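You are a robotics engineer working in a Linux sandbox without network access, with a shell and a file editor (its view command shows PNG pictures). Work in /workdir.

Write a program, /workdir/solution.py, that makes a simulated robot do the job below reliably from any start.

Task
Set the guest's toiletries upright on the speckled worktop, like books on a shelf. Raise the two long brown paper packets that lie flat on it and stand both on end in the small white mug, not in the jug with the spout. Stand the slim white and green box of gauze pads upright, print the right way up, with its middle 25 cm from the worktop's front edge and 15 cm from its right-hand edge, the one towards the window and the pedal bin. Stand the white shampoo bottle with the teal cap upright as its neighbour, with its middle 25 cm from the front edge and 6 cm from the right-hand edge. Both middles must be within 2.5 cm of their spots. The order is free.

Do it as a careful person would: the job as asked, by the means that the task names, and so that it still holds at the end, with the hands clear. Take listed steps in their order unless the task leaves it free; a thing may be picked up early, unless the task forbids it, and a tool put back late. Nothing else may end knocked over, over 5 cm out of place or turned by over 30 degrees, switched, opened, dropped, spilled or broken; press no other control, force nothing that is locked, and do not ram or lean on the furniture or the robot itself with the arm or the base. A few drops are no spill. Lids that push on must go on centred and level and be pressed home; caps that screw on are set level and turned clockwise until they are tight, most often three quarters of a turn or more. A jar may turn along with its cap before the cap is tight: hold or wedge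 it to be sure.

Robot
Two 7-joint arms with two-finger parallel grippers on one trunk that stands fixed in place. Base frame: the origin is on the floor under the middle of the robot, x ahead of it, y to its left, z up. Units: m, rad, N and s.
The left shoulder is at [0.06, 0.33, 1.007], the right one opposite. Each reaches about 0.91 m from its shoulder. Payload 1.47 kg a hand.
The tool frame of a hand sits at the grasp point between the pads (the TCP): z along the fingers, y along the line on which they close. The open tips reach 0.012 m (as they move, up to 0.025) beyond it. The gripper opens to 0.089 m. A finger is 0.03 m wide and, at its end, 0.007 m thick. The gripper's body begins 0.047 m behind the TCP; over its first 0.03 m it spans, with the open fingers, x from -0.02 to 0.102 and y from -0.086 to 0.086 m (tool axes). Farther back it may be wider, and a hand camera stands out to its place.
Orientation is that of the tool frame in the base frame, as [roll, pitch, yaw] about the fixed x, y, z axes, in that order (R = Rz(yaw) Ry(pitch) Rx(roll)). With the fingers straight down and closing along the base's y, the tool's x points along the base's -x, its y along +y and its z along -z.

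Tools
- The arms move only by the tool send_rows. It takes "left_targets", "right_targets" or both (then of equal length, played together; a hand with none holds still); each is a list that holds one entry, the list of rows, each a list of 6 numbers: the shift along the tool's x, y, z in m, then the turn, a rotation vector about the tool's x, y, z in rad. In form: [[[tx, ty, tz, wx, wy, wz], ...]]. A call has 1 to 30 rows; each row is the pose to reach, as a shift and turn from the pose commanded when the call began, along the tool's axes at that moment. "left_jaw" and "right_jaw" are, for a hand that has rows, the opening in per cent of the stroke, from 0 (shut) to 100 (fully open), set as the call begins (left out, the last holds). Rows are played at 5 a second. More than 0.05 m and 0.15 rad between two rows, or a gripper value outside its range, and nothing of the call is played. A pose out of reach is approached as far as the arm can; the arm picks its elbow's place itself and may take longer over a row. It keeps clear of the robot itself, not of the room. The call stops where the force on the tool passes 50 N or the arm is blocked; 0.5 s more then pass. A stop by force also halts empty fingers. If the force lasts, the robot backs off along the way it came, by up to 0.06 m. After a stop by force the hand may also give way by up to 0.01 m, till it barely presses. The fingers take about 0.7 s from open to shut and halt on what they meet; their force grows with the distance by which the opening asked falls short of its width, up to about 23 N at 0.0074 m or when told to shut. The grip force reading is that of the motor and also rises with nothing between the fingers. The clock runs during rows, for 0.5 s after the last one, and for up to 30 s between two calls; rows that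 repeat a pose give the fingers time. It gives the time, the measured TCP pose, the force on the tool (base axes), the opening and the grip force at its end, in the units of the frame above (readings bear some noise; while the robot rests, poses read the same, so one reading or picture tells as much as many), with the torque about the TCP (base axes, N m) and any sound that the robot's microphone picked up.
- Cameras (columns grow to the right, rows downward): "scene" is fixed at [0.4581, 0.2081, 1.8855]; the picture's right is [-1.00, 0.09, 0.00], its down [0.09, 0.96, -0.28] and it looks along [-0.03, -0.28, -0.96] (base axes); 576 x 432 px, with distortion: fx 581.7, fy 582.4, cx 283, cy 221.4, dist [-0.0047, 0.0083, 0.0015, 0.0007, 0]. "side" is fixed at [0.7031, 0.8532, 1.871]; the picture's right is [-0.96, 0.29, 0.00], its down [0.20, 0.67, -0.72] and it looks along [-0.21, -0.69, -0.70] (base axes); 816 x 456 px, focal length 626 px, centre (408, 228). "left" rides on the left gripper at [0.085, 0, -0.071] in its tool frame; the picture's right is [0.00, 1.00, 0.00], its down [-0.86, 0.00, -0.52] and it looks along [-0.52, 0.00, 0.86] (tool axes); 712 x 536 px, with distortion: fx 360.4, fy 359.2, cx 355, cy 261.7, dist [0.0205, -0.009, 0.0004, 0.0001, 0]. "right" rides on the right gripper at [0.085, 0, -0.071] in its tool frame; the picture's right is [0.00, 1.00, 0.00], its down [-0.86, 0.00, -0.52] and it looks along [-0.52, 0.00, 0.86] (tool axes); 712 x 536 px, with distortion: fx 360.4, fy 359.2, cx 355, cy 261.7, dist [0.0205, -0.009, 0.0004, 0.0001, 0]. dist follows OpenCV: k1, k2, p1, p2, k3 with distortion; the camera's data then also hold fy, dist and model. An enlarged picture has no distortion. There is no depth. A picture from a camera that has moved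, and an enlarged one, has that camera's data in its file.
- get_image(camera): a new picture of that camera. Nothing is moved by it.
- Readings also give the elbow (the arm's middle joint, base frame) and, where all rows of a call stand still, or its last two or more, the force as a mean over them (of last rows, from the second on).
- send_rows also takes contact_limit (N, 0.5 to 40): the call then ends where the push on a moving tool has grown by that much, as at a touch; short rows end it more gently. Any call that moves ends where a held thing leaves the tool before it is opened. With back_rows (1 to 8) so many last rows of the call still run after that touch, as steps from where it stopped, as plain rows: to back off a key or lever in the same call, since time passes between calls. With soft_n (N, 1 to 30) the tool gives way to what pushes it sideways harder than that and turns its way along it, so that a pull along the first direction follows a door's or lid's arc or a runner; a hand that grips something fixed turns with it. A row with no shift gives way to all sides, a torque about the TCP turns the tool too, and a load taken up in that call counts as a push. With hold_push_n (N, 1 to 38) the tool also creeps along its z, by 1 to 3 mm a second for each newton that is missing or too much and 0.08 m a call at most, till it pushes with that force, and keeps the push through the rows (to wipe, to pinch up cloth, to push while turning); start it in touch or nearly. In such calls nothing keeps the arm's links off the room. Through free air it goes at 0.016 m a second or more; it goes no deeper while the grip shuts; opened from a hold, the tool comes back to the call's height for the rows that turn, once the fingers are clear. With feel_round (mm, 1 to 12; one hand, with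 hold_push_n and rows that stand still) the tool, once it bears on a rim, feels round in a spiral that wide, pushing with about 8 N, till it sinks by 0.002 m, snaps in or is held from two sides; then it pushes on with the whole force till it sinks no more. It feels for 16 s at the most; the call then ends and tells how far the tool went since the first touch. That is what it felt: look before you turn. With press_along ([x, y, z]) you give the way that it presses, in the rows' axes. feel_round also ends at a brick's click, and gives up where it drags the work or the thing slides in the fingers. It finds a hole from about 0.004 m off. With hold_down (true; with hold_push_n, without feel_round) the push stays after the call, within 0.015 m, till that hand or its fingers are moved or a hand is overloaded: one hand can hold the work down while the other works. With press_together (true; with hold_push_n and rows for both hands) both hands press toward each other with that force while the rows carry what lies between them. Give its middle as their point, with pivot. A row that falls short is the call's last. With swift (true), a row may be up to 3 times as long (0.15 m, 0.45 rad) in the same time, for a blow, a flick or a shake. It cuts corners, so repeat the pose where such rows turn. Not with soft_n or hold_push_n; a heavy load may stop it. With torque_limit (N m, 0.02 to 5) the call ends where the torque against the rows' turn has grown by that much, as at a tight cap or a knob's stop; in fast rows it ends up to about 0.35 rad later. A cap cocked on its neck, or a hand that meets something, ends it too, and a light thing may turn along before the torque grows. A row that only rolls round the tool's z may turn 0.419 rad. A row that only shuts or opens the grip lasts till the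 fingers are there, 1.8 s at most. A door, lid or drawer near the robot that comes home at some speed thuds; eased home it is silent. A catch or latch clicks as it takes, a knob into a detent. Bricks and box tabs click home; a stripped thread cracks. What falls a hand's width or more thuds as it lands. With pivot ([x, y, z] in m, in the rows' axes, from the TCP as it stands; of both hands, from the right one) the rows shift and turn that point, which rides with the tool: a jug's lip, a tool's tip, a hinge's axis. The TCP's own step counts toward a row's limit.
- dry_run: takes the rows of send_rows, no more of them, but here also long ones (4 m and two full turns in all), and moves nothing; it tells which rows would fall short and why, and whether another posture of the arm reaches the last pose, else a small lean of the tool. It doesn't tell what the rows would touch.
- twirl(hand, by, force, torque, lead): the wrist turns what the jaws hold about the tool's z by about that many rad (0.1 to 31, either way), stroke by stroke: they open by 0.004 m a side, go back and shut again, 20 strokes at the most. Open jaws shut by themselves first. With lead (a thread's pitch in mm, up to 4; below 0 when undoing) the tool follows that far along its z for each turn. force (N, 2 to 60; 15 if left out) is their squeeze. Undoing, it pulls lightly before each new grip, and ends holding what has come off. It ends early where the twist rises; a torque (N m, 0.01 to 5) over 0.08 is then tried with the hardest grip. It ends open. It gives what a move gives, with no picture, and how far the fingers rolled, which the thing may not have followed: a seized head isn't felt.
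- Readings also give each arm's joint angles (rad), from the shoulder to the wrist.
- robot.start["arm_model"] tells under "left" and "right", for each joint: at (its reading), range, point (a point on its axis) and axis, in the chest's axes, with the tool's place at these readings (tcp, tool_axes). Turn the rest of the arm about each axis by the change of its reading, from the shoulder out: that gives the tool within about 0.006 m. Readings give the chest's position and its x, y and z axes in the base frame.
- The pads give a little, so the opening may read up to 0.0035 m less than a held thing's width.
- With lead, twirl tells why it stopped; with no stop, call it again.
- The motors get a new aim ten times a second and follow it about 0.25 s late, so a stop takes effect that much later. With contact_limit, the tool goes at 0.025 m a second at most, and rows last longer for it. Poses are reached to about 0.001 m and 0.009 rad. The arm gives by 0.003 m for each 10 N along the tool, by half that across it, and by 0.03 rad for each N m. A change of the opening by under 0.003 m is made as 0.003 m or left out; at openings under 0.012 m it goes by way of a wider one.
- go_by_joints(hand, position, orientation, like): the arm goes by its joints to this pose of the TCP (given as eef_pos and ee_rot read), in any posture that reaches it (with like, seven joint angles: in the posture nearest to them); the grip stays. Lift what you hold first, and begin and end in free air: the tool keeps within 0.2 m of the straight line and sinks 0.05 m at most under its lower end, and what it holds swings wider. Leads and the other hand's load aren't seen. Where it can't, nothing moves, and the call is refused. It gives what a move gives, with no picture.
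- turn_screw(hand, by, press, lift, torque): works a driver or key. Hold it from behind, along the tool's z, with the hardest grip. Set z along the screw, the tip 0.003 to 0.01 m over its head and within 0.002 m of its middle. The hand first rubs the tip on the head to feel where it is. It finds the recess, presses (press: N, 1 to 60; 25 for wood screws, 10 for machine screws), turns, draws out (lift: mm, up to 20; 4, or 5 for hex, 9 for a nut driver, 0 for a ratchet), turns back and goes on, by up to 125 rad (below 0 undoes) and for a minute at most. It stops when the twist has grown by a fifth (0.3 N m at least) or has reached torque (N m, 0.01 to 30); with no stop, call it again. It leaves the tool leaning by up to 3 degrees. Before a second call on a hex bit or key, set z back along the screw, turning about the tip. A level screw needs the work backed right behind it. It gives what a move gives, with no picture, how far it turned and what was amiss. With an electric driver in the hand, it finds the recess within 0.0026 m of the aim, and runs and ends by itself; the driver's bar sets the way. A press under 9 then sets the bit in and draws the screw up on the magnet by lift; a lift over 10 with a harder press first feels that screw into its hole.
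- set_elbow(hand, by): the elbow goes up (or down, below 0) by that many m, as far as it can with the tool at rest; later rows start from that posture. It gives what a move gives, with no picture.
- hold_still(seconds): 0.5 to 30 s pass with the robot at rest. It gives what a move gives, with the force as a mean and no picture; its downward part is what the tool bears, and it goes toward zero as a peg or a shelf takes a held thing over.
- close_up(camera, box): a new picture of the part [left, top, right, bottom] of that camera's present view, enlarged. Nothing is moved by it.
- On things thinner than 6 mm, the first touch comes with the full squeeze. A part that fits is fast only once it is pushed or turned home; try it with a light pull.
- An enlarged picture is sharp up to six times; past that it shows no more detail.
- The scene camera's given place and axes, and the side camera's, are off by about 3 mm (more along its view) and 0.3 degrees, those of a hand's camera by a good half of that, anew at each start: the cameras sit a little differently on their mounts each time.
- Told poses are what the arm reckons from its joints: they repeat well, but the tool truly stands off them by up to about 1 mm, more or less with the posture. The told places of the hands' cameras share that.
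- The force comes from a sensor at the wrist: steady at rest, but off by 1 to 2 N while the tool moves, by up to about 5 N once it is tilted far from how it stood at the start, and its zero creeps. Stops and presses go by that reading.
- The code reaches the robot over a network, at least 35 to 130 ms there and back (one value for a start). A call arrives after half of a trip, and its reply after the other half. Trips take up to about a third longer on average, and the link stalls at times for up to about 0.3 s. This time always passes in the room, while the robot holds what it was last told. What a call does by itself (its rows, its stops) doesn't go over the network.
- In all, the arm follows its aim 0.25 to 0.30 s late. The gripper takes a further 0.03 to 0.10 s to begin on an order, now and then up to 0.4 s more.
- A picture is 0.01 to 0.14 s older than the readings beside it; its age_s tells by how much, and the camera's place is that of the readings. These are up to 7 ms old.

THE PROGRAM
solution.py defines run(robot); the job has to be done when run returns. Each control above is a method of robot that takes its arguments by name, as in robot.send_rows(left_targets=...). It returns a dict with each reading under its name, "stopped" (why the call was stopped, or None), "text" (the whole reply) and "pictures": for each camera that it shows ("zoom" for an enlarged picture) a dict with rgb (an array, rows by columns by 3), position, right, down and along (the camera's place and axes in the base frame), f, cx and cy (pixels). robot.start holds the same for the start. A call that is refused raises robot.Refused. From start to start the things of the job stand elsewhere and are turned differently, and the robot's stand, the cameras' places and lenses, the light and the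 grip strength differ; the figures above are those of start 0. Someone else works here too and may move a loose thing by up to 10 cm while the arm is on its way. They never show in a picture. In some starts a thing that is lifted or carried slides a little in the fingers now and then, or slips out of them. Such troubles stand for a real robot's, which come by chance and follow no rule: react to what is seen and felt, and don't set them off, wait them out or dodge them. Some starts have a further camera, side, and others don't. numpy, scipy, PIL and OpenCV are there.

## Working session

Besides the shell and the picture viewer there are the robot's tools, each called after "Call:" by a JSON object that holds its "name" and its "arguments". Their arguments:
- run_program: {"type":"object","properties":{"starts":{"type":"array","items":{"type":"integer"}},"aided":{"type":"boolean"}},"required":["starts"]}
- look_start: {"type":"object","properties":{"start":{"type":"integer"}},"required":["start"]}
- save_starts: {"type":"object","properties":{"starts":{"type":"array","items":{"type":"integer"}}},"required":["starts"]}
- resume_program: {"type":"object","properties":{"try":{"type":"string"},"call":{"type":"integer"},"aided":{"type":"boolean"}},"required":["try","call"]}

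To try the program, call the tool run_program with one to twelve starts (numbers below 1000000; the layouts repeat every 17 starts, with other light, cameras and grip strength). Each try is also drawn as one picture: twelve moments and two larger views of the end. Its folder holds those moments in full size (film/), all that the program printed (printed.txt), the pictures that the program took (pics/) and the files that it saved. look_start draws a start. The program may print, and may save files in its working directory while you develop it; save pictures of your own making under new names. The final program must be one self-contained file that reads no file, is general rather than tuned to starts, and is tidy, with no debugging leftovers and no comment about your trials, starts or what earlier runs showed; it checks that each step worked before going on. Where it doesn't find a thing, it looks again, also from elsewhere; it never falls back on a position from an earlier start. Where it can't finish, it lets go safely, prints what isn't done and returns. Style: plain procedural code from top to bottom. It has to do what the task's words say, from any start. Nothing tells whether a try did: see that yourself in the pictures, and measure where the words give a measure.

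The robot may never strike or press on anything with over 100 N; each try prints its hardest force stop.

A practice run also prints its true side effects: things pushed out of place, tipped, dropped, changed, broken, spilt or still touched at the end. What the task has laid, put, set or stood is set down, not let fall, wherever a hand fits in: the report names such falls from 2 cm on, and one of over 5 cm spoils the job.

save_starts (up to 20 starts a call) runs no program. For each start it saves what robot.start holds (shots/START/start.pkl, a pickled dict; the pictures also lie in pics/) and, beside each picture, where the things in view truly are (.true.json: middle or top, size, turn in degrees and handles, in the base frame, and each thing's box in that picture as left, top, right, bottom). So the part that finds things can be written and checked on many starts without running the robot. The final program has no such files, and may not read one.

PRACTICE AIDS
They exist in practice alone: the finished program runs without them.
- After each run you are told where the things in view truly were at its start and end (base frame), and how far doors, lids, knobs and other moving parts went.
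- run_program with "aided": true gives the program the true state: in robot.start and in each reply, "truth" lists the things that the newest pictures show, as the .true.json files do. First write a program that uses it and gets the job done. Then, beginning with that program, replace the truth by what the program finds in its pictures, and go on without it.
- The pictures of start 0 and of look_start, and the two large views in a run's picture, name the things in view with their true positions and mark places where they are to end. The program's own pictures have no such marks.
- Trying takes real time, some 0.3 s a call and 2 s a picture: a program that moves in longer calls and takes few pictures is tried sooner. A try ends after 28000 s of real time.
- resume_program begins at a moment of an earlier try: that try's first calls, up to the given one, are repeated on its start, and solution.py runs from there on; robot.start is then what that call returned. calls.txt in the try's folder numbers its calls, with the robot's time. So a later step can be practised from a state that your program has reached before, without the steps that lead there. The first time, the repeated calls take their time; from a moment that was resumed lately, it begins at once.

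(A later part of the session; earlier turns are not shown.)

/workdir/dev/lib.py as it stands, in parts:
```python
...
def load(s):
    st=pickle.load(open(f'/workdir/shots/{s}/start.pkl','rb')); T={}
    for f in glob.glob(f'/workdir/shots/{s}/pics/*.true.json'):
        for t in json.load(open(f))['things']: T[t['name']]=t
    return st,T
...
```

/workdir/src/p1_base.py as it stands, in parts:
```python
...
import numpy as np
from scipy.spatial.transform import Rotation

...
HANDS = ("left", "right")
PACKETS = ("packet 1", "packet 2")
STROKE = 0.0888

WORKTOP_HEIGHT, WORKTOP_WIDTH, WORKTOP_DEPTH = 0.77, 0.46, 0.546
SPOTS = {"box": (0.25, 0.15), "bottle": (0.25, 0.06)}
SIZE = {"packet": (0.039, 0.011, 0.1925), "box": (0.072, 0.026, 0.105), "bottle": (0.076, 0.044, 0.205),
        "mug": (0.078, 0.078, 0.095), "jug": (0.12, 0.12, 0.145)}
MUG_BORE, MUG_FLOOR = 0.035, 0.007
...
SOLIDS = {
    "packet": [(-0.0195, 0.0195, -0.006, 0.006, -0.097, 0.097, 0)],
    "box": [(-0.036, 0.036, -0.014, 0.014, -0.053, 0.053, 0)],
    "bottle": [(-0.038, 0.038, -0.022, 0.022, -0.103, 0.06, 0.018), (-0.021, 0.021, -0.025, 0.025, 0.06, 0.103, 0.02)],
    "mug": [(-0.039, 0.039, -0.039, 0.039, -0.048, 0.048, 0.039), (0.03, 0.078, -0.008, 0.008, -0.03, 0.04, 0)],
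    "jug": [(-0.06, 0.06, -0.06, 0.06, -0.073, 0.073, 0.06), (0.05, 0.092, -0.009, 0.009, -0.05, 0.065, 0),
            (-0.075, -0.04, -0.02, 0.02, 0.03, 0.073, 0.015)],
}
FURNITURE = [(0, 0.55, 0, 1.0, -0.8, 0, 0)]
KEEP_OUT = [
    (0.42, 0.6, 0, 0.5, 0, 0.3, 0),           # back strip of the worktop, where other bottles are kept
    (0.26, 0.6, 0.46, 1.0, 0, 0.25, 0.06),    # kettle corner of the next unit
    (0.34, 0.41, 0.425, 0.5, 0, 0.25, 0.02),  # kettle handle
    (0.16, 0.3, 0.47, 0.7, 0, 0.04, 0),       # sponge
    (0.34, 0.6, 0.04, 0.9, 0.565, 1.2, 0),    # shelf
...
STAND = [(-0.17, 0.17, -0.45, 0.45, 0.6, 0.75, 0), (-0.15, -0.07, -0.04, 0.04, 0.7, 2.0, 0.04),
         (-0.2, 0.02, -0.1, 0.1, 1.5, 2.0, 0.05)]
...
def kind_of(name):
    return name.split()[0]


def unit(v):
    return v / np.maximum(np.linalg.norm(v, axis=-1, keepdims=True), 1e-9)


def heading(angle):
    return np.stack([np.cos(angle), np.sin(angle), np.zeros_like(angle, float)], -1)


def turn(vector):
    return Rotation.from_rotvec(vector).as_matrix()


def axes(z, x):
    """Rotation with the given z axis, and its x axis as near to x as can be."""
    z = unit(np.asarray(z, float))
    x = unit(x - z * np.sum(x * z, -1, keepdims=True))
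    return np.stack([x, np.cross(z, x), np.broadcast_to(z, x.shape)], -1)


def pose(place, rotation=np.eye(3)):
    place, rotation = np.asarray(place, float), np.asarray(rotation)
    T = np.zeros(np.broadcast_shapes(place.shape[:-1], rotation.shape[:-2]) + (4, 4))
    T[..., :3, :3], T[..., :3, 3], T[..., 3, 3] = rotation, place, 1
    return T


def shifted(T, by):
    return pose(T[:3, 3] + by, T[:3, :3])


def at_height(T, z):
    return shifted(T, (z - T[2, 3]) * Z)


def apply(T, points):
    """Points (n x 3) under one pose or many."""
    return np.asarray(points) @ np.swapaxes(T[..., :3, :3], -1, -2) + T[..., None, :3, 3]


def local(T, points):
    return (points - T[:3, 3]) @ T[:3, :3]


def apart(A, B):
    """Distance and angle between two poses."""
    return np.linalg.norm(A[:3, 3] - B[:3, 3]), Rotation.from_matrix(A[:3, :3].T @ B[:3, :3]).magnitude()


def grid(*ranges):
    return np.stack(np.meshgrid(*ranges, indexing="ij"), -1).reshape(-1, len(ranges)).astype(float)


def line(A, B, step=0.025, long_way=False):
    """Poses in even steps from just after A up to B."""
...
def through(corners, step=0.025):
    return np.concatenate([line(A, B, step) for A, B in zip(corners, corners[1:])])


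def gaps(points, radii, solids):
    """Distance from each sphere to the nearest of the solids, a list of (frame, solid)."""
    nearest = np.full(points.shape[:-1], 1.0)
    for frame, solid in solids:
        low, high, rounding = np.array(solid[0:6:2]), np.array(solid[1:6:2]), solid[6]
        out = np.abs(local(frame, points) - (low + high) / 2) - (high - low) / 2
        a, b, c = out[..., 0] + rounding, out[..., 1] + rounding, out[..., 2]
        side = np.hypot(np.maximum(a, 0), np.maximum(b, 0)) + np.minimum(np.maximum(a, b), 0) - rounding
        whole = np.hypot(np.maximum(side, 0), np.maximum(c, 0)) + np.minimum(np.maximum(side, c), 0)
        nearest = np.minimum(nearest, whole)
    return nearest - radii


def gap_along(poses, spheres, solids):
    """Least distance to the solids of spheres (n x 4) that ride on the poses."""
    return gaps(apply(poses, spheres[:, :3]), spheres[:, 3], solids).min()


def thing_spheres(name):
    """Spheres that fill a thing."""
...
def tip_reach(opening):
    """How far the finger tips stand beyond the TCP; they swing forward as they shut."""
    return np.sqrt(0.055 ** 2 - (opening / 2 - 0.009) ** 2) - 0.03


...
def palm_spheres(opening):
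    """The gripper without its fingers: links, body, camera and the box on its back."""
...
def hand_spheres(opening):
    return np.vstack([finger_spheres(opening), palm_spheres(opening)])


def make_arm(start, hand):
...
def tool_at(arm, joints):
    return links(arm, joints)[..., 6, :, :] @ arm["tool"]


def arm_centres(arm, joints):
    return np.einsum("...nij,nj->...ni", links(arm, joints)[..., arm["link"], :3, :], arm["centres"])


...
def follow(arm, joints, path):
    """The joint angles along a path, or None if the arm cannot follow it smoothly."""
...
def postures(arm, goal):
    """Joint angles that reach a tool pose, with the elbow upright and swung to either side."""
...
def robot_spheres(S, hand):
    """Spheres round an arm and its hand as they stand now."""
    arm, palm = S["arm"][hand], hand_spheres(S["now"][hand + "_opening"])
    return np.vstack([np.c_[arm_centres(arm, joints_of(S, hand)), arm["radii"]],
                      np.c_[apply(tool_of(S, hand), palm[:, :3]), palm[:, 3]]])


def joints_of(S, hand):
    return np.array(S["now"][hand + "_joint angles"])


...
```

View /workdir/dev/v.png

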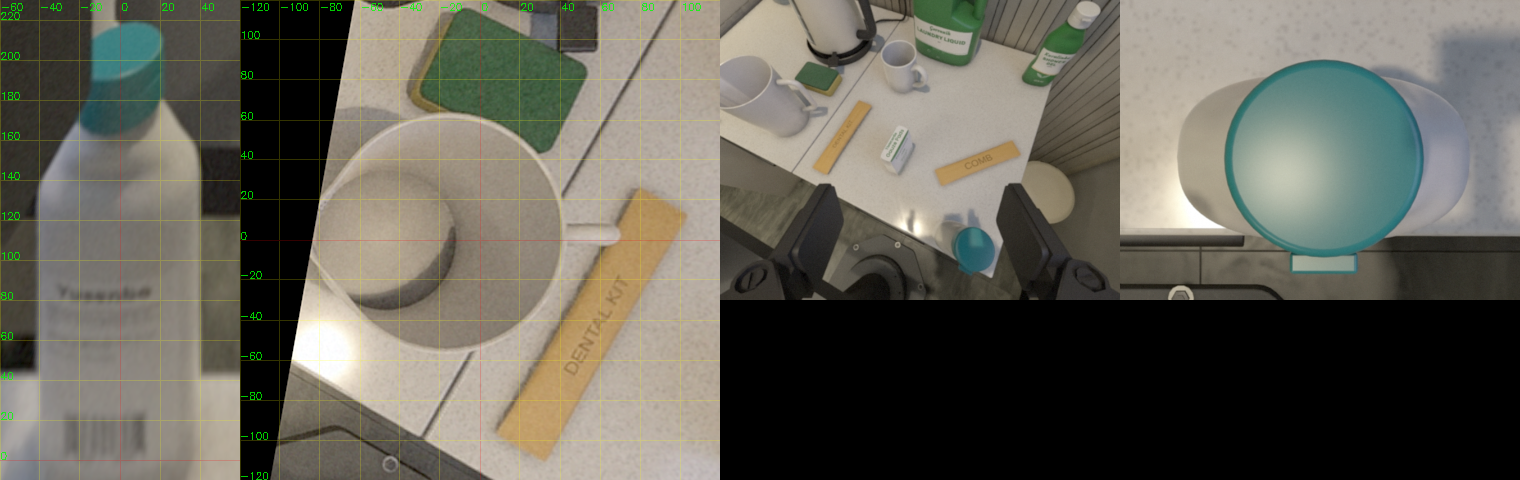

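```bash
cd /workdir; python - <<'E'
s=open('src/p1_base.py').read()
s=s.replace('''    "bottle": [(-0.038, 0.038, -0.022, 0.022, -0.103, 0.06, 0.018), (-0.021, 0.021, -0.025, 0.025, 0.06, 0.103, 0.02)],
''','''    "bottle": [(-0.038, 0.038, -0.022, 0.022, -0.103, 0.045, 0.018), (-0.032, 0.032, -0.021, 0.021, 0.04, 0.06, 0.02),
               (-0.022, 0.022, -0.025, 0.025, 0.06, 0.103, 0.02)],
''')
s=s.replace('''    "jug": [(-0.06, 0.06, -0.06, 0.06, -0.073, 0.073, 0.06), (0.05, 0.092, -0.009, 0.009, -0.05, 0.065, 0),
            (-0.075, -0.04, -0.02, 0.02, 0.03, 0.073, 0.015)],
''','''    "jug": [(-0.066, 0.06, -0.06, 0.06, -0.073, 0.073, 0.06), (0.05, 0.098, -0.008, 0.008, -0.05, 0.06, 0)],
''')
old=s[s.index('def gaps('):s.index('def gap_along')]
s=s.replace(old,'''def gaps(points, radii, solids):
    """Distance from each sphere to the nearest of the solids, a list of (frame, solid)."""
    frames, sizes = np.array([frame for frame, _ in solids]), np.array([solid for _, solid in solids])
    low, high, rounding = sizes[:, None, 0:6:2], sizes[:, None, 1:6:2], sizes[:, None, 6]
    inside = (points.reshape(-1, 3) - frames[:, None, :3, 3]) @ frames[:, :3, :3]
    out = np.abs(inside - (low + high) / 2) - (high - low) / 2
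    a, b, c = out[..., 0] + rounding, out[..., 1] + rounding, out[..., 2]
    side = np.sqrt(np.maximum(a, 0) ** 2 + np.maximum(b, 0) ** 2) + np.minimum(np.maximum(a, b), 0) - rounding
    whole = np.sqrt(np.maximum(side, 0) ** 2 + np.maximum(c, 0) ** 2) + np.minimum(np.maximum(side, c), 0)
    return whole.min(0).reshape(points.shape[:-1]) - radii


''')
s=s.replace("from scipy.spatial.transform import Rotation","from scipy.spatial.distance import cdist\nfrom scipy.spatial.transform import Rotation")
open('src/p1_base.py','w').write(s)
E
cat > src/p3_plan.py <<'E'


# ---------------------------------------------------------------- planning

# By kind and whether it stands: tilts of the gripper from upright (degrees; above 0 the camera is on its upper
# side), places of the grip along the thing, and how far the TCP stays short of its axis. The best come first.
GRIPS = {
    ("packet", False): ((45, 35, 25, -25, -10, 10), (0.025, 0.04, 0.055), (0,)),
    ("box", True): ((0, 20, -20, 40), (0.028,), (0, 0.012)),
    ("box", False): ((45, 35, 25, -25), (0.01, 0.025), (0,)),
    ("bottle", True): ((60, -45, 70, -55, 50), (0.015, 0.025), (0.006, 0.014)),
    ("bottle", False): ((45, 55, 35, -25), (-0.01, 0.01), (0,)),
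}
PLAY = {"packet": 0.013, "box": 0.016, "bottle": 0.02}  # between each open finger and the thing
FREE_HEIGHT = 0.24                                       # over the worktop, above all that stands on it
HALF_TURNS = [pose((0, 0, 0), np.diag(signs)) for signs in ((1, 1, 1), (-1, -1, 1), (1, -1, -1), (-1, 1, -1))]


def other_hand(hand):
    return HANDS[1 - HANDS.index(hand)]


def solids_of(S, names):
    return [(S["things"][name], solid) for name in names for solid in SOLIDS[kind_of(name)]]


def worktop(S):
    return [(S["top"], solid) for solid in FURNITURE]


def obstacles(S, *but):
    """All that must not be touched, bar the worktop itself and the things named."""
    return ([(S["top"], solid) for solid in KEEP_OUT] + [(np.eye(4), solid) for solid in STAND]
            + solids_of(S, [name for name in S["things"] if name not in but]))


def half_height(name, T):
    """How far a thing reaches below its middle."""
    return np.abs(T[2, :3]) @ SIZE[kind_of(name)] / 2


def arm_gap(S, hand, trail, solids):
    """Least distance of an arm, along a trail of joint angles, to the solids and to the robot itself."""
    arm, other, palm = S["arm"][hand], robot_spheres(S, other_hand(hand)), hand_spheres(STROKE)[::2]
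    centres, moving, upper = arm_centres(arm, trail), arm["link"] > 0, arm["link"] < 4
    palms = apply(tool_at(arm, trail), palm[:, :3])
    whole, radii = np.concatenate([centres, palms], 1), np.r_[arm["radii"], palm[:, 3]]
    to_other = (cdist(whole.reshape(-1, 3), other[:, :3]) - other[:, 3]).min(1).reshape(len(trail), -1) - radii
    to_own = (np.linalg.norm(palms[:, :, None] - centres[:, None, upper], axis=-1) - arm["radii"][upper]).min(2)
    return min(gaps(centres[:, moving], arm["radii"][moving], solids).min(), to_other.min() - 0.02,
               (to_own - palm[:, 3]).min())


def arm_trail(S, hand, joints, path):
    """The joint angles along a path, or None if the arm cannot follow it or comes too near to something."""
    trail = follow(S["arm"][hand], joints, path)
    if trail is None or arm_gap(S, hand, trail[::-2], obstacles(S) + worktop(S)) < 0.02:
        return None
    return trail


def free_gap(S, hand, corners):
    """Least distance of arm and hand to the room and to the space over the worktop, on a way by the joints."""
    trail = np.concatenate([np.linspace(a, b, int(np.abs(b - a).max() / 0.08) + 2)
                            for a, b in zip(corners, corners[1:])])
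    solids = obstacles(S, *S["things"]) + [(S["top"], (-0.01, 0.55, -0.01, 1.0, -0.8, FREE_HEIGHT - 0.03, 0))]
    return min(arm_gap(S, hand, trail, solids),
               gap_along(tool_at(S["arm"][hand], trail), hand_spheres(STROKE)[::2], solids))


def route(S, hand, goal):
    """Joint angles to pass on a clear way from the present posture to another, or None."""
    begin, dice = joints_of(S, hand), np.random.default_rng(0)
    wanted = min(0.035, max(free_gap(S, hand, [goal, goal]), 0.02) - 0.002, free_gap(S, hand, [begin, begin]) - 0.002)
    if free_gap(S, hand, [begin, goal]) > wanted:
        return [goal]
    for spread in np.linspace(0.1, 0.6, 60):
        via = np.clip((begin + goal) / 2 + spread * dice.normal(size=7), *S["arm"][hand]["limits"].T)
        if free_gap(S, hand, [via, via]) > wanted and free_gap(S, hand, [begin, via, goal]) > wanted:
            return [via, goal]
    return None


def strain(S, hand, tool):
    """A rough cost of a tool pose: low where the hand points away from the shoulder at an easy distance."""
    reach = tool[..., :3, 3] - 0.2 * tool[..., :3, 2] - S["arm"][hand]["points"][0]
    away = np.sum(unit(reach[..., :2]) * tool[..., :2, 2], -1)
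    distance = np.linalg.norm(reach, axis=-1)
    return np.maximum(0.3 - away, 0) + 8 * np.maximum(np.abs(distance - 0.45) - 0.1, 0)


def grasps(S, name):
    """Ways to take a thing as it rests, each with its cost, the thing's pose, the TCP's pose on it and the width."""
    kind = kind_of(name)
    for T in [S["things"][name] @ flip for flip in HALF_TURNS[:4 if kind == "packet" else 1]]:
        stands = abs(T[2, 2]) > 0.7
        if (kind, stands) not in GRIPS or (T[2, 2] < -0.7) or (kind == "packet" and T[2, 1] > 0.7):
            continue
        across = 0 if abs(T[2, 1]) > 0.7 else 1
        width = SIZE[kind][across]
        tilts, offsets, shorts = GRIPS[kind, stands]
        for sign, tilt, offset, short in itertools.product((1, -1), tilts, offsets, shorts):
            closing, angle = sign * T[:3, across], np.radians(tilt)
            down = unit(closing * closing[2] - Z)
            forward = down * np.cos(angle) + np.cross(down, closing) * np.sin(angle)
            if forward @ T[:3, 2] > 0.01:
                continue
            point = T[:3, 3] + offset * T[:3, 2]
            lowest = point[2] + tip_reach(width) * forward[2] - 0.015 * abs(np.sin(angle)) - 0.02 * abs(closing[2])
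            back = max(short, (lowest - S["top"][2, 3] - 0.001) / forward[2])
            tool = pose(point - back * forward, axes(forward, np.cross(closing, forward)))
            cost = 0.15 * tilts.index(tilt) + 0.25 * offsets.index(offset) + 0.15 * shorts.index(short)
            yield {"cost": cost, "thing": T, "on": np.linalg.inv(T) @ tool, "width": width, "stands": stands}


def open_width(name, grasp):
    return min(grasp["width"] + 2 * PLAY[kind_of(name)], STROKE)


def way_out(S, tool, backwards):
    """Three poses: one above all things, one just clear of the thing at the tool, and the tool's own."""
    near = shifted(tool, -0.07 * tool[:3, 2] if backwards else 0.06 * Z)
    palm = hand_spheres(STROKE)
    lowest = (apply(near, palm[:, :3])[:, 2] - palm[:, 3]).min()
    return [shifted(near, max(S["top"][2, 3] + FREE_HEIGHT - lowest, 0.01) * Z), near, tool]


def hand_fits(S, name, thing, path, opening, margin):
    """Whether the open hand keeps clear on a path to or from a thing, which only the fingers may come close to."""
    own = [(thing, solid) for solid in SOLIDS[kind_of(name)]]
    return (gap_along(path, hand_spheres(opening), obstacles(S, name)) > margin
            and gap_along(path, palm_spheres(opening), own) > 0.002
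            and gap_along(path[[0, -1]], palm_spheres(opening), worktop(S)) > 0.006)


def in_mug(S, name):
    """Whether a packet stands on end with its foot on the mug's floor."""
    if name not in S["things"] or "mug" not in S["things"]:
        return False
    T, half = S["things"][name], SIZE["packet"][2] / 2
    foot = local(S["things"]["mug"], T[:3, 3] - half * np.sign(T[2, 2]) * T[:3, 2])
    return abs(T[2, 2]) > 0.8 and np.hypot(*foot[:2]) < MUG_BORE and foot[2] < -0.015


def spot_of(S, name):
    return apply(S["top"], [(*SPOTS[name], SIZE[name][2] / 2)])[0]


def is_done(S, name):
    if name in PACKETS or name not in S["things"]:
        return in_mug(S, name)
    return S["things"][name][2, 2] > 0.99 and np.linalg.norm(S["things"][name][:3, 3] - spot_of(S, name)) < 0.018


def final_places(S, name):
    """Poses in which a thing is where it belongs, each with a cost."""
    if name in SPOTS:
        shifts = [np.zeros(3)] + list(0.013 * heading(np.arange(6) * np.pi / 3))
        return [(40 * np.linalg.norm(shift) + 1.5 * abs(np.sin(yaw)),
                 pose(spot_of(S, name) + shift, S["top"][:3, :3] @ turn(yaw * Z)))
                for shift in shifts for yaw in np.arange(12) * np.pi / 6]
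    if "mug" not in S["things"]:
        return []
    floor = S["things"]["mug"][:3, 3] + (MUG_FLOOR - SIZE["mug"][2] / 2) * Z
    inside = [S["things"][other] for other in PACKETS if other != name and in_mug(S, other)]
    first = np.arctan2(inside[0][1, 0], inside[0][0, 0]) if inside else 0
    feet = ((-0.014, 7), (-0.018, 4), (-0.009, 7), (-0.018, 12), (0.01, 6)) if inside else ((0.01, 6),)
    places = []
    for yaw, (rank, (foot, lean)) in itertools.product(first + np.arange(24) * np.pi / 12, enumerate(feet)):
        facing = turn(yaw * Z)
        leaning = facing @ turn(-np.radians(lean) * X)
        places.append((0.2 * rank + 0.4 * (1 - facing[0, 1]),
                       pose(floor + foot * facing[:, 1] + SIZE["packet"][2] / 2 * leaning[:, 2], leaning)))
    return places


def spare_places(S, name):
    """Poses in which a thing is out of the way of all others and of their spots, each with a cost."""
    spots = [(pose(spot_of(S, other)), SOLIDS[other][0]) for other in SPOTS if other != name]
    solids, rest = obstacles(S, name) + spots, turn(-np.pi / 2 * X) if name in PACKETS else np.eye(3)
    places = []
    for u, v, yaw in grid(np.arange(0.06, 0.39, 0.04), np.arange(0.06, 0.44, 0.04), np.arange(8) * np.pi / 4):
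        T = S["top"] @ pose((u, v, half_height(name, pose(Z, rest))), turn(yaw * Z) @ rest)
        room = gap_along(T, thing_spheres(name), solids)
        if room > 0.02 and local(S["top"], apply(T, thing_spheres(name)[:, :3]))[:, :2].min() > 0.03:
            places.append((-30 * min(room, 0.1), T))
    return sorted(places, key=lambda place: place[0])[:80]


def over(name, place):
    """How far above its place a thing is brought before it is lowered."""
    return 0.115 if name in PACKETS and place[2, 2] > 0.7 else 0.03


def place_fits(S, name, place, margin):
    """Whether a thing can be lowered into a place."""
    path = pose(place[:3, 3] + np.linspace(0, over(name, place), 6)[:, None] * Z, place[:3, :3])
    if name in PACKETS and place[2, 2] > 0.7:
        return gap_along(path, thing_spheres(name), obstacles(S, name, "mug")) > (margin - 0.007) / 2
    return gap_along(path, thing_spheres(name), obstacles(S, name)) > margin


def carry_paths(S, name, thing, place, on, long_way):
    """Paths of the TCP that bring a held thing over a place, the lowest and straightest first."""
    floor = S["top"][2, 3]
    above = shifted(place, over(name, place) * Z)
    sideways = unit(np.cross(Z, place[:3, 3] - thing[:3, 3]))
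    for lift, bow in itertools.product((0.03, 0.08, 0.14, 0.24), (0, 0.07, -0.07, 0.14, -0.14)):
        begin, end = (at_height(T, max(T[2, 3], floor + lift + half_height(name, T))) @ on for T in (thing, above))
        across = line(begin, end, long_way=long_way)
        across[:, :3, 3] += bow * np.sin(np.linspace(0, np.pi, len(across) + 1)[1:, None]) * sideways
        yield np.concatenate([line(thing @ on, begin), across, line(end, above @ on)])


def carry_fits(S, name, path, on, width, margin):
    """Whether the hand and what it holds keep clear on a path, and the thing stays over the worktop."""
    things, body, solids = path @ np.linalg.inv(on), thing_spheres(name), obstacles(S, name)
    over_top = local(S["top"], things[:, :3, 3])[:, :2]
    if np.any(over_top < np.minimum(over_top[0] - 0.005, 0.05)):
        return False
    for poses, spheres, near in ((things, body, worktop(S)), (things, body, solids), (path, hand_spheres(width), solids)):
        room = gaps(apply(poses, spheres[:, :3]), spheres[:, 3], near).min(1)
        travel = np.linalg.norm(path[:, :3, 3] - path[0, :3, 3], axis=1)
        if np.any(room < np.minimum(margin + 0.005, room[0] - 0.003 + 0.2 * travel)):
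            return False
    return True


def plan_put(S, hand, name, grasp, thing, joints, place, margin):
    """The path that carries a held thing over a place, if the arm can also set it down there and withdraw."""
    down = way_out(S, place @ grasp["on"], True)
    for long_way in (False, True):
        spin = apart(thing, place)[1]
        if long_way and spin < 1.5:
            break
        for path in carry_paths(S, name, thing, place, grasp["on"], long_way):
            if carry_fits(S, name, path, grasp["on"], grasp["width"], margin):
                if arm_trail(S, hand, joints, np.concatenate([path, through([path[-1]] + down[::-1])])) is not None:
                    return path
                break
    return None


def release_fits(S, name, grasp, place, margin):
    """Whether the hand has room to lower a thing into a place, open and withdraw."""
    tool = place @ grasp["on"]
    lowering = through([shifted(tool, over(name, place) * Z), tool])
    return (gap_along(lowering, hand_spheres(grasp["width"]), obstacles(S, name)) > margin / 2
            and hand_fits(S, name, place, through(way_out(S, tool, True), 0.015), open_width(name, grasp), margin / 2))


def put_costs(S, hand, grasp, thing, places):
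    poses = np.array([place for _, place in places])
    spin = Rotation.from_matrix(thing[:3, :3].T @ poses[:, :3, :3]).magnitude()
    return np.array([cost for cost, _ in places]) + 0.15 * spin + strain(S, hand, poses @ grasp["on"])


def plan_move(S, name, places, margin):
    """The cheapest way found to bring a thing to one of the places, or None."""
    places = [(cost, place) for cost, place in places if place_fits(S, name, place, margin)]
    options = []
    for grasp in grasps(S, name) if places else ():
        corners = way_out(S, grasp["thing"] @ grasp["on"], grasp["stands"])
        if hand_fits(S, name, grasp["thing"], through(corners, 0.015), open_width(name, grasp), margin):
            options += [(grasp["cost"] + strain(S, hand, corners[-1])
                         + put_costs(S, hand, grasp, grasp["thing"], places).min(), hand, grasp, corners)
                        for hand in HANDS]
    for _, hand, grasp, corners in sorted(options, key=lambda option: option[0])[:40]:
        for hover in postures(S["arm"][hand], corners[0]):
            trail = arm_trail(S, hand, hover, through(corners))
            if trail is None or free_gap(S, hand, [hover, hover]) < 0.02:
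                continue
            put = choose_place(S, hand, name, grasp, grasp["thing"], trail[-1], places, margin, 3)
            way = put and route(S, hand, hover)
            if way:
                return {"name": name, "hand": hand, "grasp": grasp, "route": way, "places": places, "place": put[0]}
    return None


def choose_place(S, hand, name, grasp, thing, joints, places, margin, tries):
    """The cheapest of the places that a held thing can be brought to and the path to it, or None."""
    ranked = (places[i][1] for i in np.argsort(put_costs(S, hand, grasp, thing, places)))
    for place in itertools.islice((T for T in ranked if release_fits(S, name, grasp, T, margin)), tries):
        path = plan_put(S, hand, name, grasp, thing, joints, place, margin)
        if path is not None:
            return place, path
    return None
E
cat > dev/build.py <<'E'
import sys,os
W='/workdir/'
def text(parts): return ''.join(open(W+'src/'+p).read() for p in parts if os.path.exists(W+'src/'+p))
PARTS=['p1_base.py','p2_vision.py','p3_plan.py','p4_act.py']
def module(parts=PARTS):
    import types
    open(W+'dev/_m.py','w').write(text(parts))
    sys.path.insert(0,W+'dev'); import _m; return _m
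if __name__=='__main__':
    extra=''.join('\n\n'+open(W+'dev/'+a).read() for a in sys.argv[1:])
    open(W+'solution.py','w').write(text(PARTS)+extra)
E
cat > dev/world.py <<'E'
from lib import *
def true_things(M,T):
    th={}
    for n,k in(('packet 1','comb packet'),('packet 2','dental kit packet'),('mug','mug'),('box','box of gauze pads'),('bottle','shampoo bottle'),('jug','white jug')):
        if k not in T: continue
        t=T[k]; c=np.array(t['centre'],float); R=M.turn(np.radians(t['yaw'])*M.Z)
        if n.startswith('packet'): R=R@M.turn(-np.pi/2*M.X)
        if n=='mug': c=c-0.019*R[:,0]
        if n=='jug': c=c-0.016*R[:,0]
        if n=='bottle': c=c+0.005*M.Z
        th[n]=M.pose(c,R)
    return th
def true_top(M,T):
    w=T['wash cupboard worktop']['top']; return M.pose((w[0]-0.273,w[1]-0.23,0.77))
def set_joints(M,S,h,q):
    T=M.tool_at(S['arm'][h],q); S['now']=dict(S['now'])
    S['now'][h+'_joint angles']=q; S['now'][h+'_eef_pos']=T[:3,3]; S['now'][h+'_ee_rot']=Rot.from_matrix(T[:3,:3]).as_euler('xyz')
def state(M,s):
    st,T=load(s)
    S={'now':{k:v for k,v in st.items() if k!='pictures'},'arm':{h:M.make_arm(st,h) for h in M.HANDS},'top':true_top(M,T),'things':true_things(M,T)}
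    if 'jug' not in S['things']: S['things']['jug']=S['top']@M.pose((0.106,0.548,0.0725),M.turn(np.radians(-60)*M.Z))
    return S
E
cat > dev/t7.py <<'E'
import build; M=build.module()
from world import *
np.set_printoptions(precision=2,suppress=True,linewidth=200)
def cam_tool(eye,target,az):
    look=M.unit(np.array(target)-eye); up=M.heading(np.array(np.radians(az)))
    A=M.axes(look,up+0.0*M.Z)
    R=A@M.turn(np.radians(18)*M.Y)
    return M.pose(eye-R@[0.085,0,-0.071],R)
for s in (0,9,3,1):
    S=state(M,s); c=S['top'][:3,3]
    for h,eye,tg,az in(('left',(0.1,0.42,0.55),(0.2,0.33,0),0),('right',(0.1,0.06,0.55),(0.2,0.18,0),0),('left',(0.04,0.7,0.55),(0.22,0.22,0),-70),('right',(0.0,-0.15,0.52),(0.22,0.22,0),50)):
        T=cam_tool(c+eye,c+tg,az)
        for q in M.postures(S['arm'][h],T)[:3]:
            print(s,h,eye,T[:3,3],T[:3,2],q,round(M.free_gap(S,h,[q,q]),3))
E
cd dev; python t7.py
```

```text
0 left (0.1, 0.42, 0.55) [0.39 0.11 1.22] [ 0.47 -0.14 -0.87] [ 0.69 -0.57 -0.    2.02 -0.2   1.21  0.75] 0.196
0 left (0.1, 0.42, 0.55) [0.39 0.11 1.22] [ 0.47 -0.14 -0.87] [ 1.45 -0.67 -0.44  1.99 -0.62  1.38  1.08] 0.197
0 left (0.1, 0.42, 0.55) [0.39 0.11 1.22] [ 0.47 -0.14 -0.87] [-0.1  -0.68  0.46  2.02  0.27  1.23  0.37] 0.145
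0 right (0.1, 0.06, 0.55) [ 0.39 -0.21  1.22] [ 0.47  0.19 -0.86] [ 0.33 -0.74 -0.    2.14  0.03  1.21  0.38] 0.04
0 right (0.1, 0.06, 0.55) [ 0.39 -0.21  1.22] [ 0.47  0.19 -0.86] [ 1.05 -0.83 -0.36  2.12 -0.46  1.32  0.79] 0.066
0 right (0.1, 0.06, 0.55) [ 0.39 -0.21  1.22] [ 0.47  0.19 -0.86] [-0.39 -0.83  0.35  2.11  0.5   1.34 -0.02] 0.029
0 left (0.04, 0.7, 0.55) [0.38 0.39 1.21] [ 0.3  -0.82 -0.49] [-0.81 -0.36 -0.05  2.01  0.96  1.97 -1.91] 0.143
0 left (0.04, 0.7, 0.55) [0.38 0.39 1.21] [ 0.3  -0.82 -0.49] [ 0.01 -0.5  -0.63  2.04  0.76  1.71 -1.72] 0.173
0 left (0.04, 0.7, 0.55) [0.38 0.39 1.21] [ 0.3  -0.82 -0.49] [-1.51 -0.42  0.46  1.98  1.09  2.18 -2.03] 0.116
0 right (0.0, -0.15, 0.52) [ 0.33 -0.42  1.18] [ 0.48  0.69 -0.54] [-1.01 -0.57 -0.07  2.21  0.89  1.9  -1.73] 0.038
0 right (0.0, -0.15, 0.52) [ 0.33 -0.42  1.18] [ 0.48  0.69 -0.54] [-0.19 -0.76 -0.57  2.26  0.62  1.57 -1.43] -0.014
0 right (0.0, -0.15, 0.52) [ 0.33 -0.42  1.18] [ 0.48  0.69 -0.54] [-1.67 -0.62  0.35  2.17  1.03  2.19 -1.91] 0.038
9 left (0.1, 0.42, 0.55) [0.34 0.21 1.22] [ 0.47 -0.14 -0.87] [ 0.45 -0.87  0.    2.19 -0.08  1.31  0.49] 0.152
9 left (0.1, 0.42, 0.55) [0.34 0.21 1.22] [ 0.47 -0.14 -0.87] [ 1.14 -0.95 -0.28  2.16 -0.52  1.47  0.91] 0.152
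9 left (0.1, 0.42, 0.55) [0.34 0.21 1.22] [ 0.47 -0.14 -0.87] [-0.25 -0.95  0.29  2.17  0.39  1.4   0.05] 0.126
9 right (0.1, 0.06, 0.55) [ 0.34 -0.11  1.22] [ 0.47  0.19 -0.86] [ 0.78 -0.71 -0.    2.11 -0.21  1.25  0.85] 0.026
9 right (0.1, 0.06, 0.55) [ 0.34 -0.11  1.22] [ 0.47  0.19 -0.86] [ 1.5  -0.79 -0.36  2.07 -0.63  1.44  1.21] -0.01
9 right (0.1, 0.06, 0.55) [ 0.34 -0.11  1.22] [ 0.47  0.19 -0.86] [ 0.03 -0.81  0.39  2.11  0.29  1.27  0.43] 0.062
9 left (0.04, 0.7, 0.55) [0.33 0.49 1.21] [ 0.3  -0.82 -0.49] [-1.12 -0.16 -0.03  1.78  0.87  2.21 -2.09] 0.091
9 left (0.04, 0.7, 0.55) [0.33 0.49 1.21] [ 0.3  -0.82 -0.49] [-0.33 -0.22 -0.7   1.8   0.79  2.1  -2.  ] 0.127
9 left (0.04, 0.7, 0.55) [0.33 0.49 1.21] [ 0.3  -0.82 -0.49] [-1.85 -0.19  0.61  1.77  0.93  2.3  -2.17] 0.087
9 right (0.0, -0.15, 0.52) [ 0.28 -0.32  1.18] [ 0.48  0.69 -0.54] [-0.95 -0.98 -0.09  2.45  0.92  1.95 -1.55] 0.038
9 right (0.0, -0.15, 0.52) [ 0.28 -0.32  1.18] [ 0.48  0.69 -0.54] [-0.18 -1.17 -0.39  2.52  0.61  1.49 -1.15] -0.023
9 right (0.0, -0.15, 0.52) [ 0.28 -0.32  1.18] [ 0.48  0.69 -0.54] [-1.53 -0.98  0.15  2.4   1.04  2.32 -1.79] 0.038
3 left (0.1, 0.42, 0.55) [0.39 0.21 1.22] [ 0.47 -0.14 -0.87] [ 0.36 -0.73 -0.    2.13 -0.04  1.23  0.41] 0.197
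3 left (0.1, 0.42, 0.55) [0.39 0.21 1.22] [ 0.47 -0.14 -0.87] [ 1.08 -0.82 -0.36  2.1  -0.5   1.36  0.8 ] 0.197
3 left (0.1, 0.42, 0.55) [0.39 0.21 1.22] [ 0.47 -0.14 -0.87] [-0.36 -0.83  0.36  2.11  0.44  1.33 -0.  ] 0.11
3 right (0.1, 0.06, 0.55) [ 0.39 -0.11  1.22] [ 0.47  0.19 -0.86] [ 0.66 -0.59 -0.    2.05 -0.15  1.17  0.73] 0.051
3 right (0.1, 0.06, 0.55) [ 0.39 -0.11  1.22] [ 0.47  0.19 -0.86] [ 1.42 -0.69 -0.44  2.01 -0.59  1.33  1.08] 0.002
3 right (0.1, 0.06, 0.55) [ 0.39 -0.11  1.22] [ 0.47  0.19 -0.86] [-0.11 -0.7   0.45  2.04  0.33  1.21  0.35] 0.046
3 left (0.04, 0.7, 0.55) [0.38 0.49 1.21] [ 0.3  -0.82 -0.49] [-1.02 -0.08 -0.01  1.72  0.92  2.12 -2.02] 0.125
3 left (0.04, 0.7, 0.55) [0.38 0.49 1.21] [ 0.3  -0.82 -0.49] [-0.25 -0.12 -0.73  1.73  0.87  2.06 -1.97] 0.132
3 left (0.04, 0.7, 0.55) [0.38 0.49 1.21] [ 0.3  -0.82 -0.49] [-1.75 -0.11  0.66  1.71  0.96  2.17 -2.05] 0.119
3 right (0.0, -0.15, 0.52) [ 0.33 -0.32  1.18] [ 0.48  0.69 -0.54] [-0.73 -0.88 -0.07  2.43  0.94  1.72 -1.48] -0.002
3 right (0.0, -0.15, 0.52) [ 0.33 -0.32  1.18] [ 0.48  0.69 -0.54] [ 0.07 -1.08 -0.44  2.49  0.54  1.28 -1.09] -0.042
3 right (0.0, -0.15, 0.52) [ 0.33 -0.32  1.18] [ 0.48  0.69 -0.54] [-1.34 -0.9   0.21  2.39  1.12  2.1  -1.68] 0.038
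1 left (0.1, 0.42, 0.55) [0.34 0.16 1.22] [ 0.47 -0.14 -0.87] [ 0.65 -0.79  0.    2.15 -0.18  1.3   0.7 ] 0.165
1 left (0.1, 0.42, 0.55) [0.34 0.16 1.22] [ 0.47 -0.14 -0.87] [ 1.35 -0.87 -0.31  2.11 -0.6   1.49  1.08] 0.165
1 left (0.1, 0.42, 0.55) [0.34 0.16 1.22] [ 0.47 -0.14 -0.87] [-0.08 -0.89  0.34  2.14  0.31  1.33  0.26] 0.152
1 right (0.1, 0.06, 0.55) [ 0.34 -0.16  1.22] [ 0.47  0.19 -0.86] [ 0.62 -0.81  0.    2.17 -0.13  1.27  0.68] 0.071
1 right (0.1, 0.06, 0.55) [ 0.34 -0.16  1.22] [ 0.47  0.19 -0.86] [ 1.32 -0.89 -0.31  2.13 -0.57  1.44  1.07] 0.012
1 right (0.1, 0.06, 0.55) [ 0.34 -0.16  1.22] [ 0.47  0.19 -0.86] [-0.1  -0.9   0.33  2.15  0.37  1.33  0.24] 0.056
1 left (0.04, 0.7, 0.55) [0.33 0.44 1.21] [ 0.3  -0.82 -0.49] [-1.03 -0.31 -0.05  1.94  0.89  2.15 -2.04] 0.094
1 left (0.04, 0.7, 0.55) [0.33 0.44 1.21] [ 0.3  -0.82 -0.49] [-0.23 -0.43 -0.64  1.97  0.75  1.94 -1.86] 0.141
1 left (0.04, 0.7, 0.55) [0.33 0.44 1.21] [ 0.3  -0.82 -0.49] [-1.74 -0.36  0.5   1.91  0.98  2.33 -2.17] 0.085
1 right (0.0, -0.15, 0.52) [ 0.28 -0.37  1.18] [ 0.48  0.69 -0.54] [-1.08 -0.8  -0.08  2.35  0.88  2.02 -1.7 ] 0.038
1 right (0.0, -0.15, 0.52) [ 0.28 -0.37  1.18] [ 0.48  0.69 -0.54] [-0.3  -1.   -0.46  2.41  0.61  1.62 -1.33] -0.006
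1 right (0.0, -0.15, 0.52) [ 0.28 -0.37  1.18] [ 0.48  0.69 -0.54] [-1.7  -0.82  0.23  2.3   0.98  2.36 -1.95] 0.038
```

```bash
cd /workdir; cat >> src/p3_plan.py <<'E'


def next_move(S):
    """The next move towards the end, if need be one that only takes a thing out of the way, or None."""
    waiting = [name for name in ("box", "bottle") + PACKETS if name in S["things"] and not is_done(S, name)]
    waiting.sort(key=lambda name: S["failures"][name])
    places = {name: final_places(S, name) for name in waiting}
    for margin, name in itertools.product((0.012, 0.004), waiting):
        plan = plan_move(S, name, places[name], margin)
        if plan:
            return plan
    for margin, spare in itertools.product((0.012, 0.004), ("box", "bottle") + PACKETS):
        if spare in S["things"] and not in_mug(S, spare):
            cleared = {**S, "things": {name: T for name, T in S["things"].items() if name != spare}}
            if any(plan_move(cleared, name, places[name], margin) for name in waiting if name != spare):
                plan = plan_move(S, spare, spare_places(S, spare), margin)
                if plan:
                    return plan
    return None


# By hand: where its camera stands and what it looks at (worktop frame), and the heading of the picture's top.
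# The first is the hand's post, from which it watches while the other works.
VIEWPOINTS = {
    "left": [((0.03, 0.7, 0.55), (0.2, 0.2, 0), -70), ((0.12, 0.4, 0.55), (0.2, 0.33, 0), 0),
             ((0.25, 0.45, 0.5), (0.2, 0.25, 0), -60), ((-0.02, 0.3, 0.48), (0.2, 0.3, 0), 0)],
    "right": [((0.08, -0.13, 0.5), (0.2, 0.24, 0), 55), ((0.13, 0.05, 0.52), (0.19, 0.15, 0), 0),
              ((0.25, 0.0, 0.48), (0.2, 0.2, 0), 45), ((0.05, 0.12, 0.46), (0.2, 0.15, 0), 0)],
}


def viewpoint_postures(S, hand, index):
    """Postures for a viewpoint, the roomiest and nearest first. The target shows above the open fingers."""
    eye, target, top = VIEWPOINTS[hand][index]
    rotation = axes(np.subtract(target, eye), heading(np.radians(top))) @ turn(np.radians(18) * Y)
    tool = S["top"] @ pose(eye - rotation @ CAMERA_PLACE, rotation)
    return sorted(postures(S["arm"][hand], tool),
                  key=lambda joints: abs(joints[2]) - 30 * min(free_gap(S, hand, [joints, joints]), 0.06))
E
python - <<'E'
s=open('/workdir/src/p1_base.py').read()
s=s.replace("STROKE = 0.0888\n","STROKE = 0.0888\nCAMERA_PLACE = np.array([0.085, 0, -0.071])\n")
open('/workdir/src/p1_base.py','w').write(s)
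E
cat > dev/t8.py <<'E'
import build; M=build.module()
from world import *
import time,sys,collections
np.set_printoptions(precision=2,suppress=True,linewidth=200)
def to_posts(S):
    for h in M.HANDS: set_joints(M,S,h,M.viewpoint_postures(S,h,0)[0])
def desc(S,p):
    g=p['grasp']; t=g['thing']@g['on']; e=p['place']@g['on']
    az=lambda T: np.degrees(np.arctan2(T[1,2],T[0,2])); tl=lambda T: np.degrees(np.arccos(-T[2,2]))*(1 if T[2,0]>=0 else -1)
    return f"{p['name']}:{p['hand'][0]} c{g['cost']:.1f} az{az(t):.0f}/{tl(t):.0f}->{az(e):.0f}/{tl(e):.0f}"
def solve(S):
    S['failures']=collections.Counter(); out=[]
    for k in range(9):
        if all(M.is_done(S,n) for n in('box','bottle')+M.PACKETS): return True,out
        t=time.time(); p=M.next_move(S)
        if not p: out.append('NONE %.0fs'%(time.time()-t)); return False,out
        S['things'][p['name']]=p['place']
        out.append(desc(S,p)+('' if M.is_done(S,p['name']) else ' PARK')+' %.0fs'%(time.time()-t))
    return False,out
if __name__=='__main__':
  for s in map(int,sys.argv[1:]):
    S=state(M,s)
    for i in (1,0):
        for h in M.HANDS:
            q=M.viewpoint_postures(S,h,i)[0]; r=M.route(S,h,q)
            if r is None or len(r)>1: print('route',h,i,r and len(r))
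            set_joints(M,S,h,q)
    ok,out=solve(S); print(s,ok,' | '.join(out),flush=True)
E
cd dev; export OMP_NUM_THREADS=1 OPENBLAS_NUM_THREADS=1; (python t8.py 0 1 2 3 4 5 6 7 8 > a.txt 2>&1 & sleep 1; python t8.py 9 10 11 12 13 14 15 16 > b.txt 2>&1; wait); cat a.txt b.txt
```

```text
0 True box:r c0.0 az0/0->0/0 0s | bottle:r c0.3 az-90/45->0/45 1s | packet 1:l c0.0 az-16/-45->-30/39 0s | packet 2:l c0.0 az2/-45->-15/38 0s
1 True bottle:l c0.3 az-90/45->-30/45 1s | packet 2:r c0.1 az0/-35->15/49 0s | packet 1:r c0.7 az9/-35->-0/48 0s | box:r c0.1 az0/-20->-30/-20 0s
2 True box:r c0.1 az0/-20->0/-20 0s | bottle:l c1.0 az-90/-50->-30/-50 8s | packet 1:l c0.0 az-2/-45->15/39 0s | packet 2:r c0.3 az-7/-25->15/58 0s
3 True box:r c0.1 az0/-20->0/-20 0s | bottle:l c0.3 az-90/45->-30/45 1s | packet 2:l c0.6 az-180/-25->-0/59 11s | packet 1:l c0.1 az-87/-35->15/48 11s
4 True bottle:l c0.3 az-90/45->-30/45 1s | packet 1:r c0.1 az57/-35->15/49 0s | box:r c0.1 az0/-20->-30/-20 0s | packet 2:r c0.1 az0/-35->30/48 0s
5 False box:r c0.1 az0/-20->-30/-20 0s | packet 1:r c0.0 az0/-45->15/39 10s | packet 2:r c0.0 az-1/-45->15/38 10s | NONE 34s
6 False box:r c0.1 az0/-20->-30/-20 0s | packet 1:l c0.0 az41/-45->-0/39 9s | packet 2:r c0.1 az0/-35->15/48 9s | NONE 30s
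7 True box:r c0.1 az180/-20->-0/-20 0s | bottle:l c0.3 az-90/45->-30/45 1s | packet 1:l c0.4 az-90/25->15/-59 1s | packet 2:r c0.1 az0/-35->30/48 0s
8 True box:r c0.1 az0/-20->-30/-20 0s | bottle:r c0.4 az-90/-70->0/-70 8s | packet 1:l c0.0 az-8/-45->-30/39 0s | packet 2:r c0.1 az0/-35->-0/51 0s
9 False box:l c0.6 az0/-40->-30/-40 0s | packet 1:r c0.1 az16/-35->15/49 9s | packet 2:r c0.3 az0/-25->-0/61 9s | NONE 28s
10 True box:r c0.1 az0/-20->0/-20 0s | packet 1:l c0.4 az-43/-35->-0/49 0s | bottle:l c0.3 az-90/45->-30/45 2s | packet 2:r c0.1 az0/-35->30/51 0s
11 False packet 2:r c0.1 az0/-35->15/49 5s | box:r c0.1 az180/-20->-0/-20 5s | bottle:l c0.3 az-90/45->-30/45 1s | NONE 1s
12 True box:r c0.1 az0/-20->90/-20 0s | bottle:l c0.2 az-90/-60->-30/-60 2s | packet 2:r c0.1 az-1/-35->30/49 19s | packet 1:l c0.1 az-77/-35->15/48 21s
13 True box:r c0.3 az0/-20->0/-20 0s | bottle:l c0.3 az-90/45->-30/45 4s | packet 1:l c0.0 az0/-45->-15/39 0s | packet 2:r c0.0 az-2/-45->15/41 0s
14 True box:r c0.3 az0/-20->150/-20 2s | bottle:r c0.3 az90/45->-0/45 1s | packet 2:l c0.0 az23/-45->-0/39 0s | packet 1:l c0.7 az18/-35->-0/48 0s
15 True box:r c0.0 az0/0->0/0 0s | bottle:r c0.3 az-90/45->0/45 1s | packet 1:l c0.1 az-8/-35->-15/49 0s | packet 2:r c0.1 az0/-35->15/51 0s
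16 True box:r c0.1 az0/-20->0/-20 0s | bottle:l c0.3 az-90/45->-30/45 4s | packet 1:l c0.0 az-3/-45->-15/39 0s | packet 2:r c0.1 az0/-35->15/51 0s
```

```bash
cd /workdir; sed -i 's/np.cross(down, closing) \* np.sin(angle)/np.cross(closing, down) * np.sin(angle)/' src/p3_plan.py
sed -i 's/("packet", False): ((45, 35, 25, -25, -10, 10)/("packet", False): ((45, 35, 25, -35, -20, 10, 0)/' src/p3_plan.py
cd dev; export OMP_NUM_THREADS=1 OPENBLAS_NUM_THREADS=1; (python t8.py 0 1 2 3 4 5 6 7 8 > a.txt 2>&1 & sleep 1; python t8.py 9 10 11 12 13 14 15 16 > b.txt 2>&1; wait); cat a.txt b.txt
```

```text
0 True box:r c0.0 az0/0->0/0 0s | bottle:r c0.3 az-90/-45->0/-45 1s | packet 1:l c0.0 az-16/45->-15/-39 0s | packet 2:l c0.0 az2/45->-15/-38 0s
1 True bottle:l c0.4 az-90/60->-30/60 1s | packet 1:l c0.5 az9/45->-15/-39 0s | box:r c0.1 az0/20->-30/20 0s | packet 2:r c0.1 az0/35->-0/-48 0s
2 True box:r c0.1 az0/20->0/20 0s | bottle:r c0.6 az-90/-45->0/-45 6s | packet 1:l c0.0 az-2/45->15/-39 0s | packet 2:r c0.3 az-7/25->15/-58 0s
3 True box:r c0.1 az0/20->0/20 0s | bottle:r c0.3 az90/-45->-0/-45 1s | packet 2:r c0.1 az0/35->30/-49 21s | packet 1:l c0.1 az-87/35->15/-48 22s
4 True bottle:r c0.3 az90/-45->-0/-45 0s | packet 1:r c0.3 az57/25->15/-59 0s | box:r c0.1 az0/20->0/20 0s | packet 2:r c0.1 az0/35->30/-48 0s
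5 True box:r c0.1 az0/20->0/20 0s | bottle:r c0.6 az90/-45->-0/-45 2s | packet 1:r c0.0 az0/45->15/-39 0s | packet 2:r c0.0 az-1/45->15/-38 0s
6 True box:r c0.1 az0/20->0/20 0s | bottle:r c0.6 az90/-45->-0/-45 2s | packet 1:l c0.0 az41/45->-0/-39 0s | packet 2:r c0.1 az0/35->15/-48 0s
7 True box:r c0.1 az180/20->-0/20 0s | bottle:l c0.3 az-90/-45->-30/-45 1s | packet 1:l c0.3 az-90/25->15/-59 0s | packet 2:r c0.1 az0/35->30/-48 0s
8 True box:r c0.1 az0/20->-30/20 0s | bottle:r c0.6 az90/-45->-0/-45 2s | packet 1:l c0.0 az-8/45->-15/-39 0s | packet 2:r c0.0 az0/45->-0/-38 0s
9 False box:l c0.6 az0/40->-30/40 0s | packet 1:r c0.1 az16/35->15/-49 7s | packet 2:r c0.3 az0/25->-0/-61 7s | NONE 27s
10 True box:r c0.1 az0/20->0/20 0s | packet 1:l c0.0 az-43/45->15/-39 0s | bottle:r c0.3 az90/-45->-0/-45 1s | packet 2:r c0.1 az0/35->30/-48 0s
11 True packet 1:r c0.9 az-99/0->15/-84 5s | packet 2:r c0.1 az0/35->15/-48 5s | box:r c0.3 az180/-20->-0/-20 5s | bottle:l c0.8 az-90/50->-30/50 2s
12 True box:r c0.1 az0/20->60/20 0s | bottle:l c0.2 az-90/60->-30/60 2s | packet 2:l c0.3 az-1/25->-0/-59 24s | packet 1:l c0.1 az-77/35->-0/-48 29s
13 True box:r c0.3 az0/20->0/20 0s | bottle:l c0.3 az-90/-45->-30/-45 4s | packet 1:l c0.0 az0/45->-15/-39 0s | packet 2:r c0.0 az-2/45->15/-41 0s
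14 True box:r c0.4 az0/-20->150/-20 3s | bottle:r c0.4 az90/-45->-0/-45 2s | packet 2:l c0.0 az23/45->-0/-39 2s | packet 1:l c0.5 az18/45->-0/-38 2s
15 True box:r c0.0 az0/0->0/0 0s | bottle:r c0.3 az-90/-45->0/-45 1s | packet 1:l c0.1 az-8/35->-15/-49 0s | packet 2:r c0.1 az0/35->15/-51 0s
16 True box:r c0.1 az0/20->0/20 0s | bottle:l c0.3 az-90/-45->-30/-45 4s | packet 1:l c0.0 az-3/45->-15/-39 0s | packet 2:r c0.1 az0/35->15/-51 0s
```

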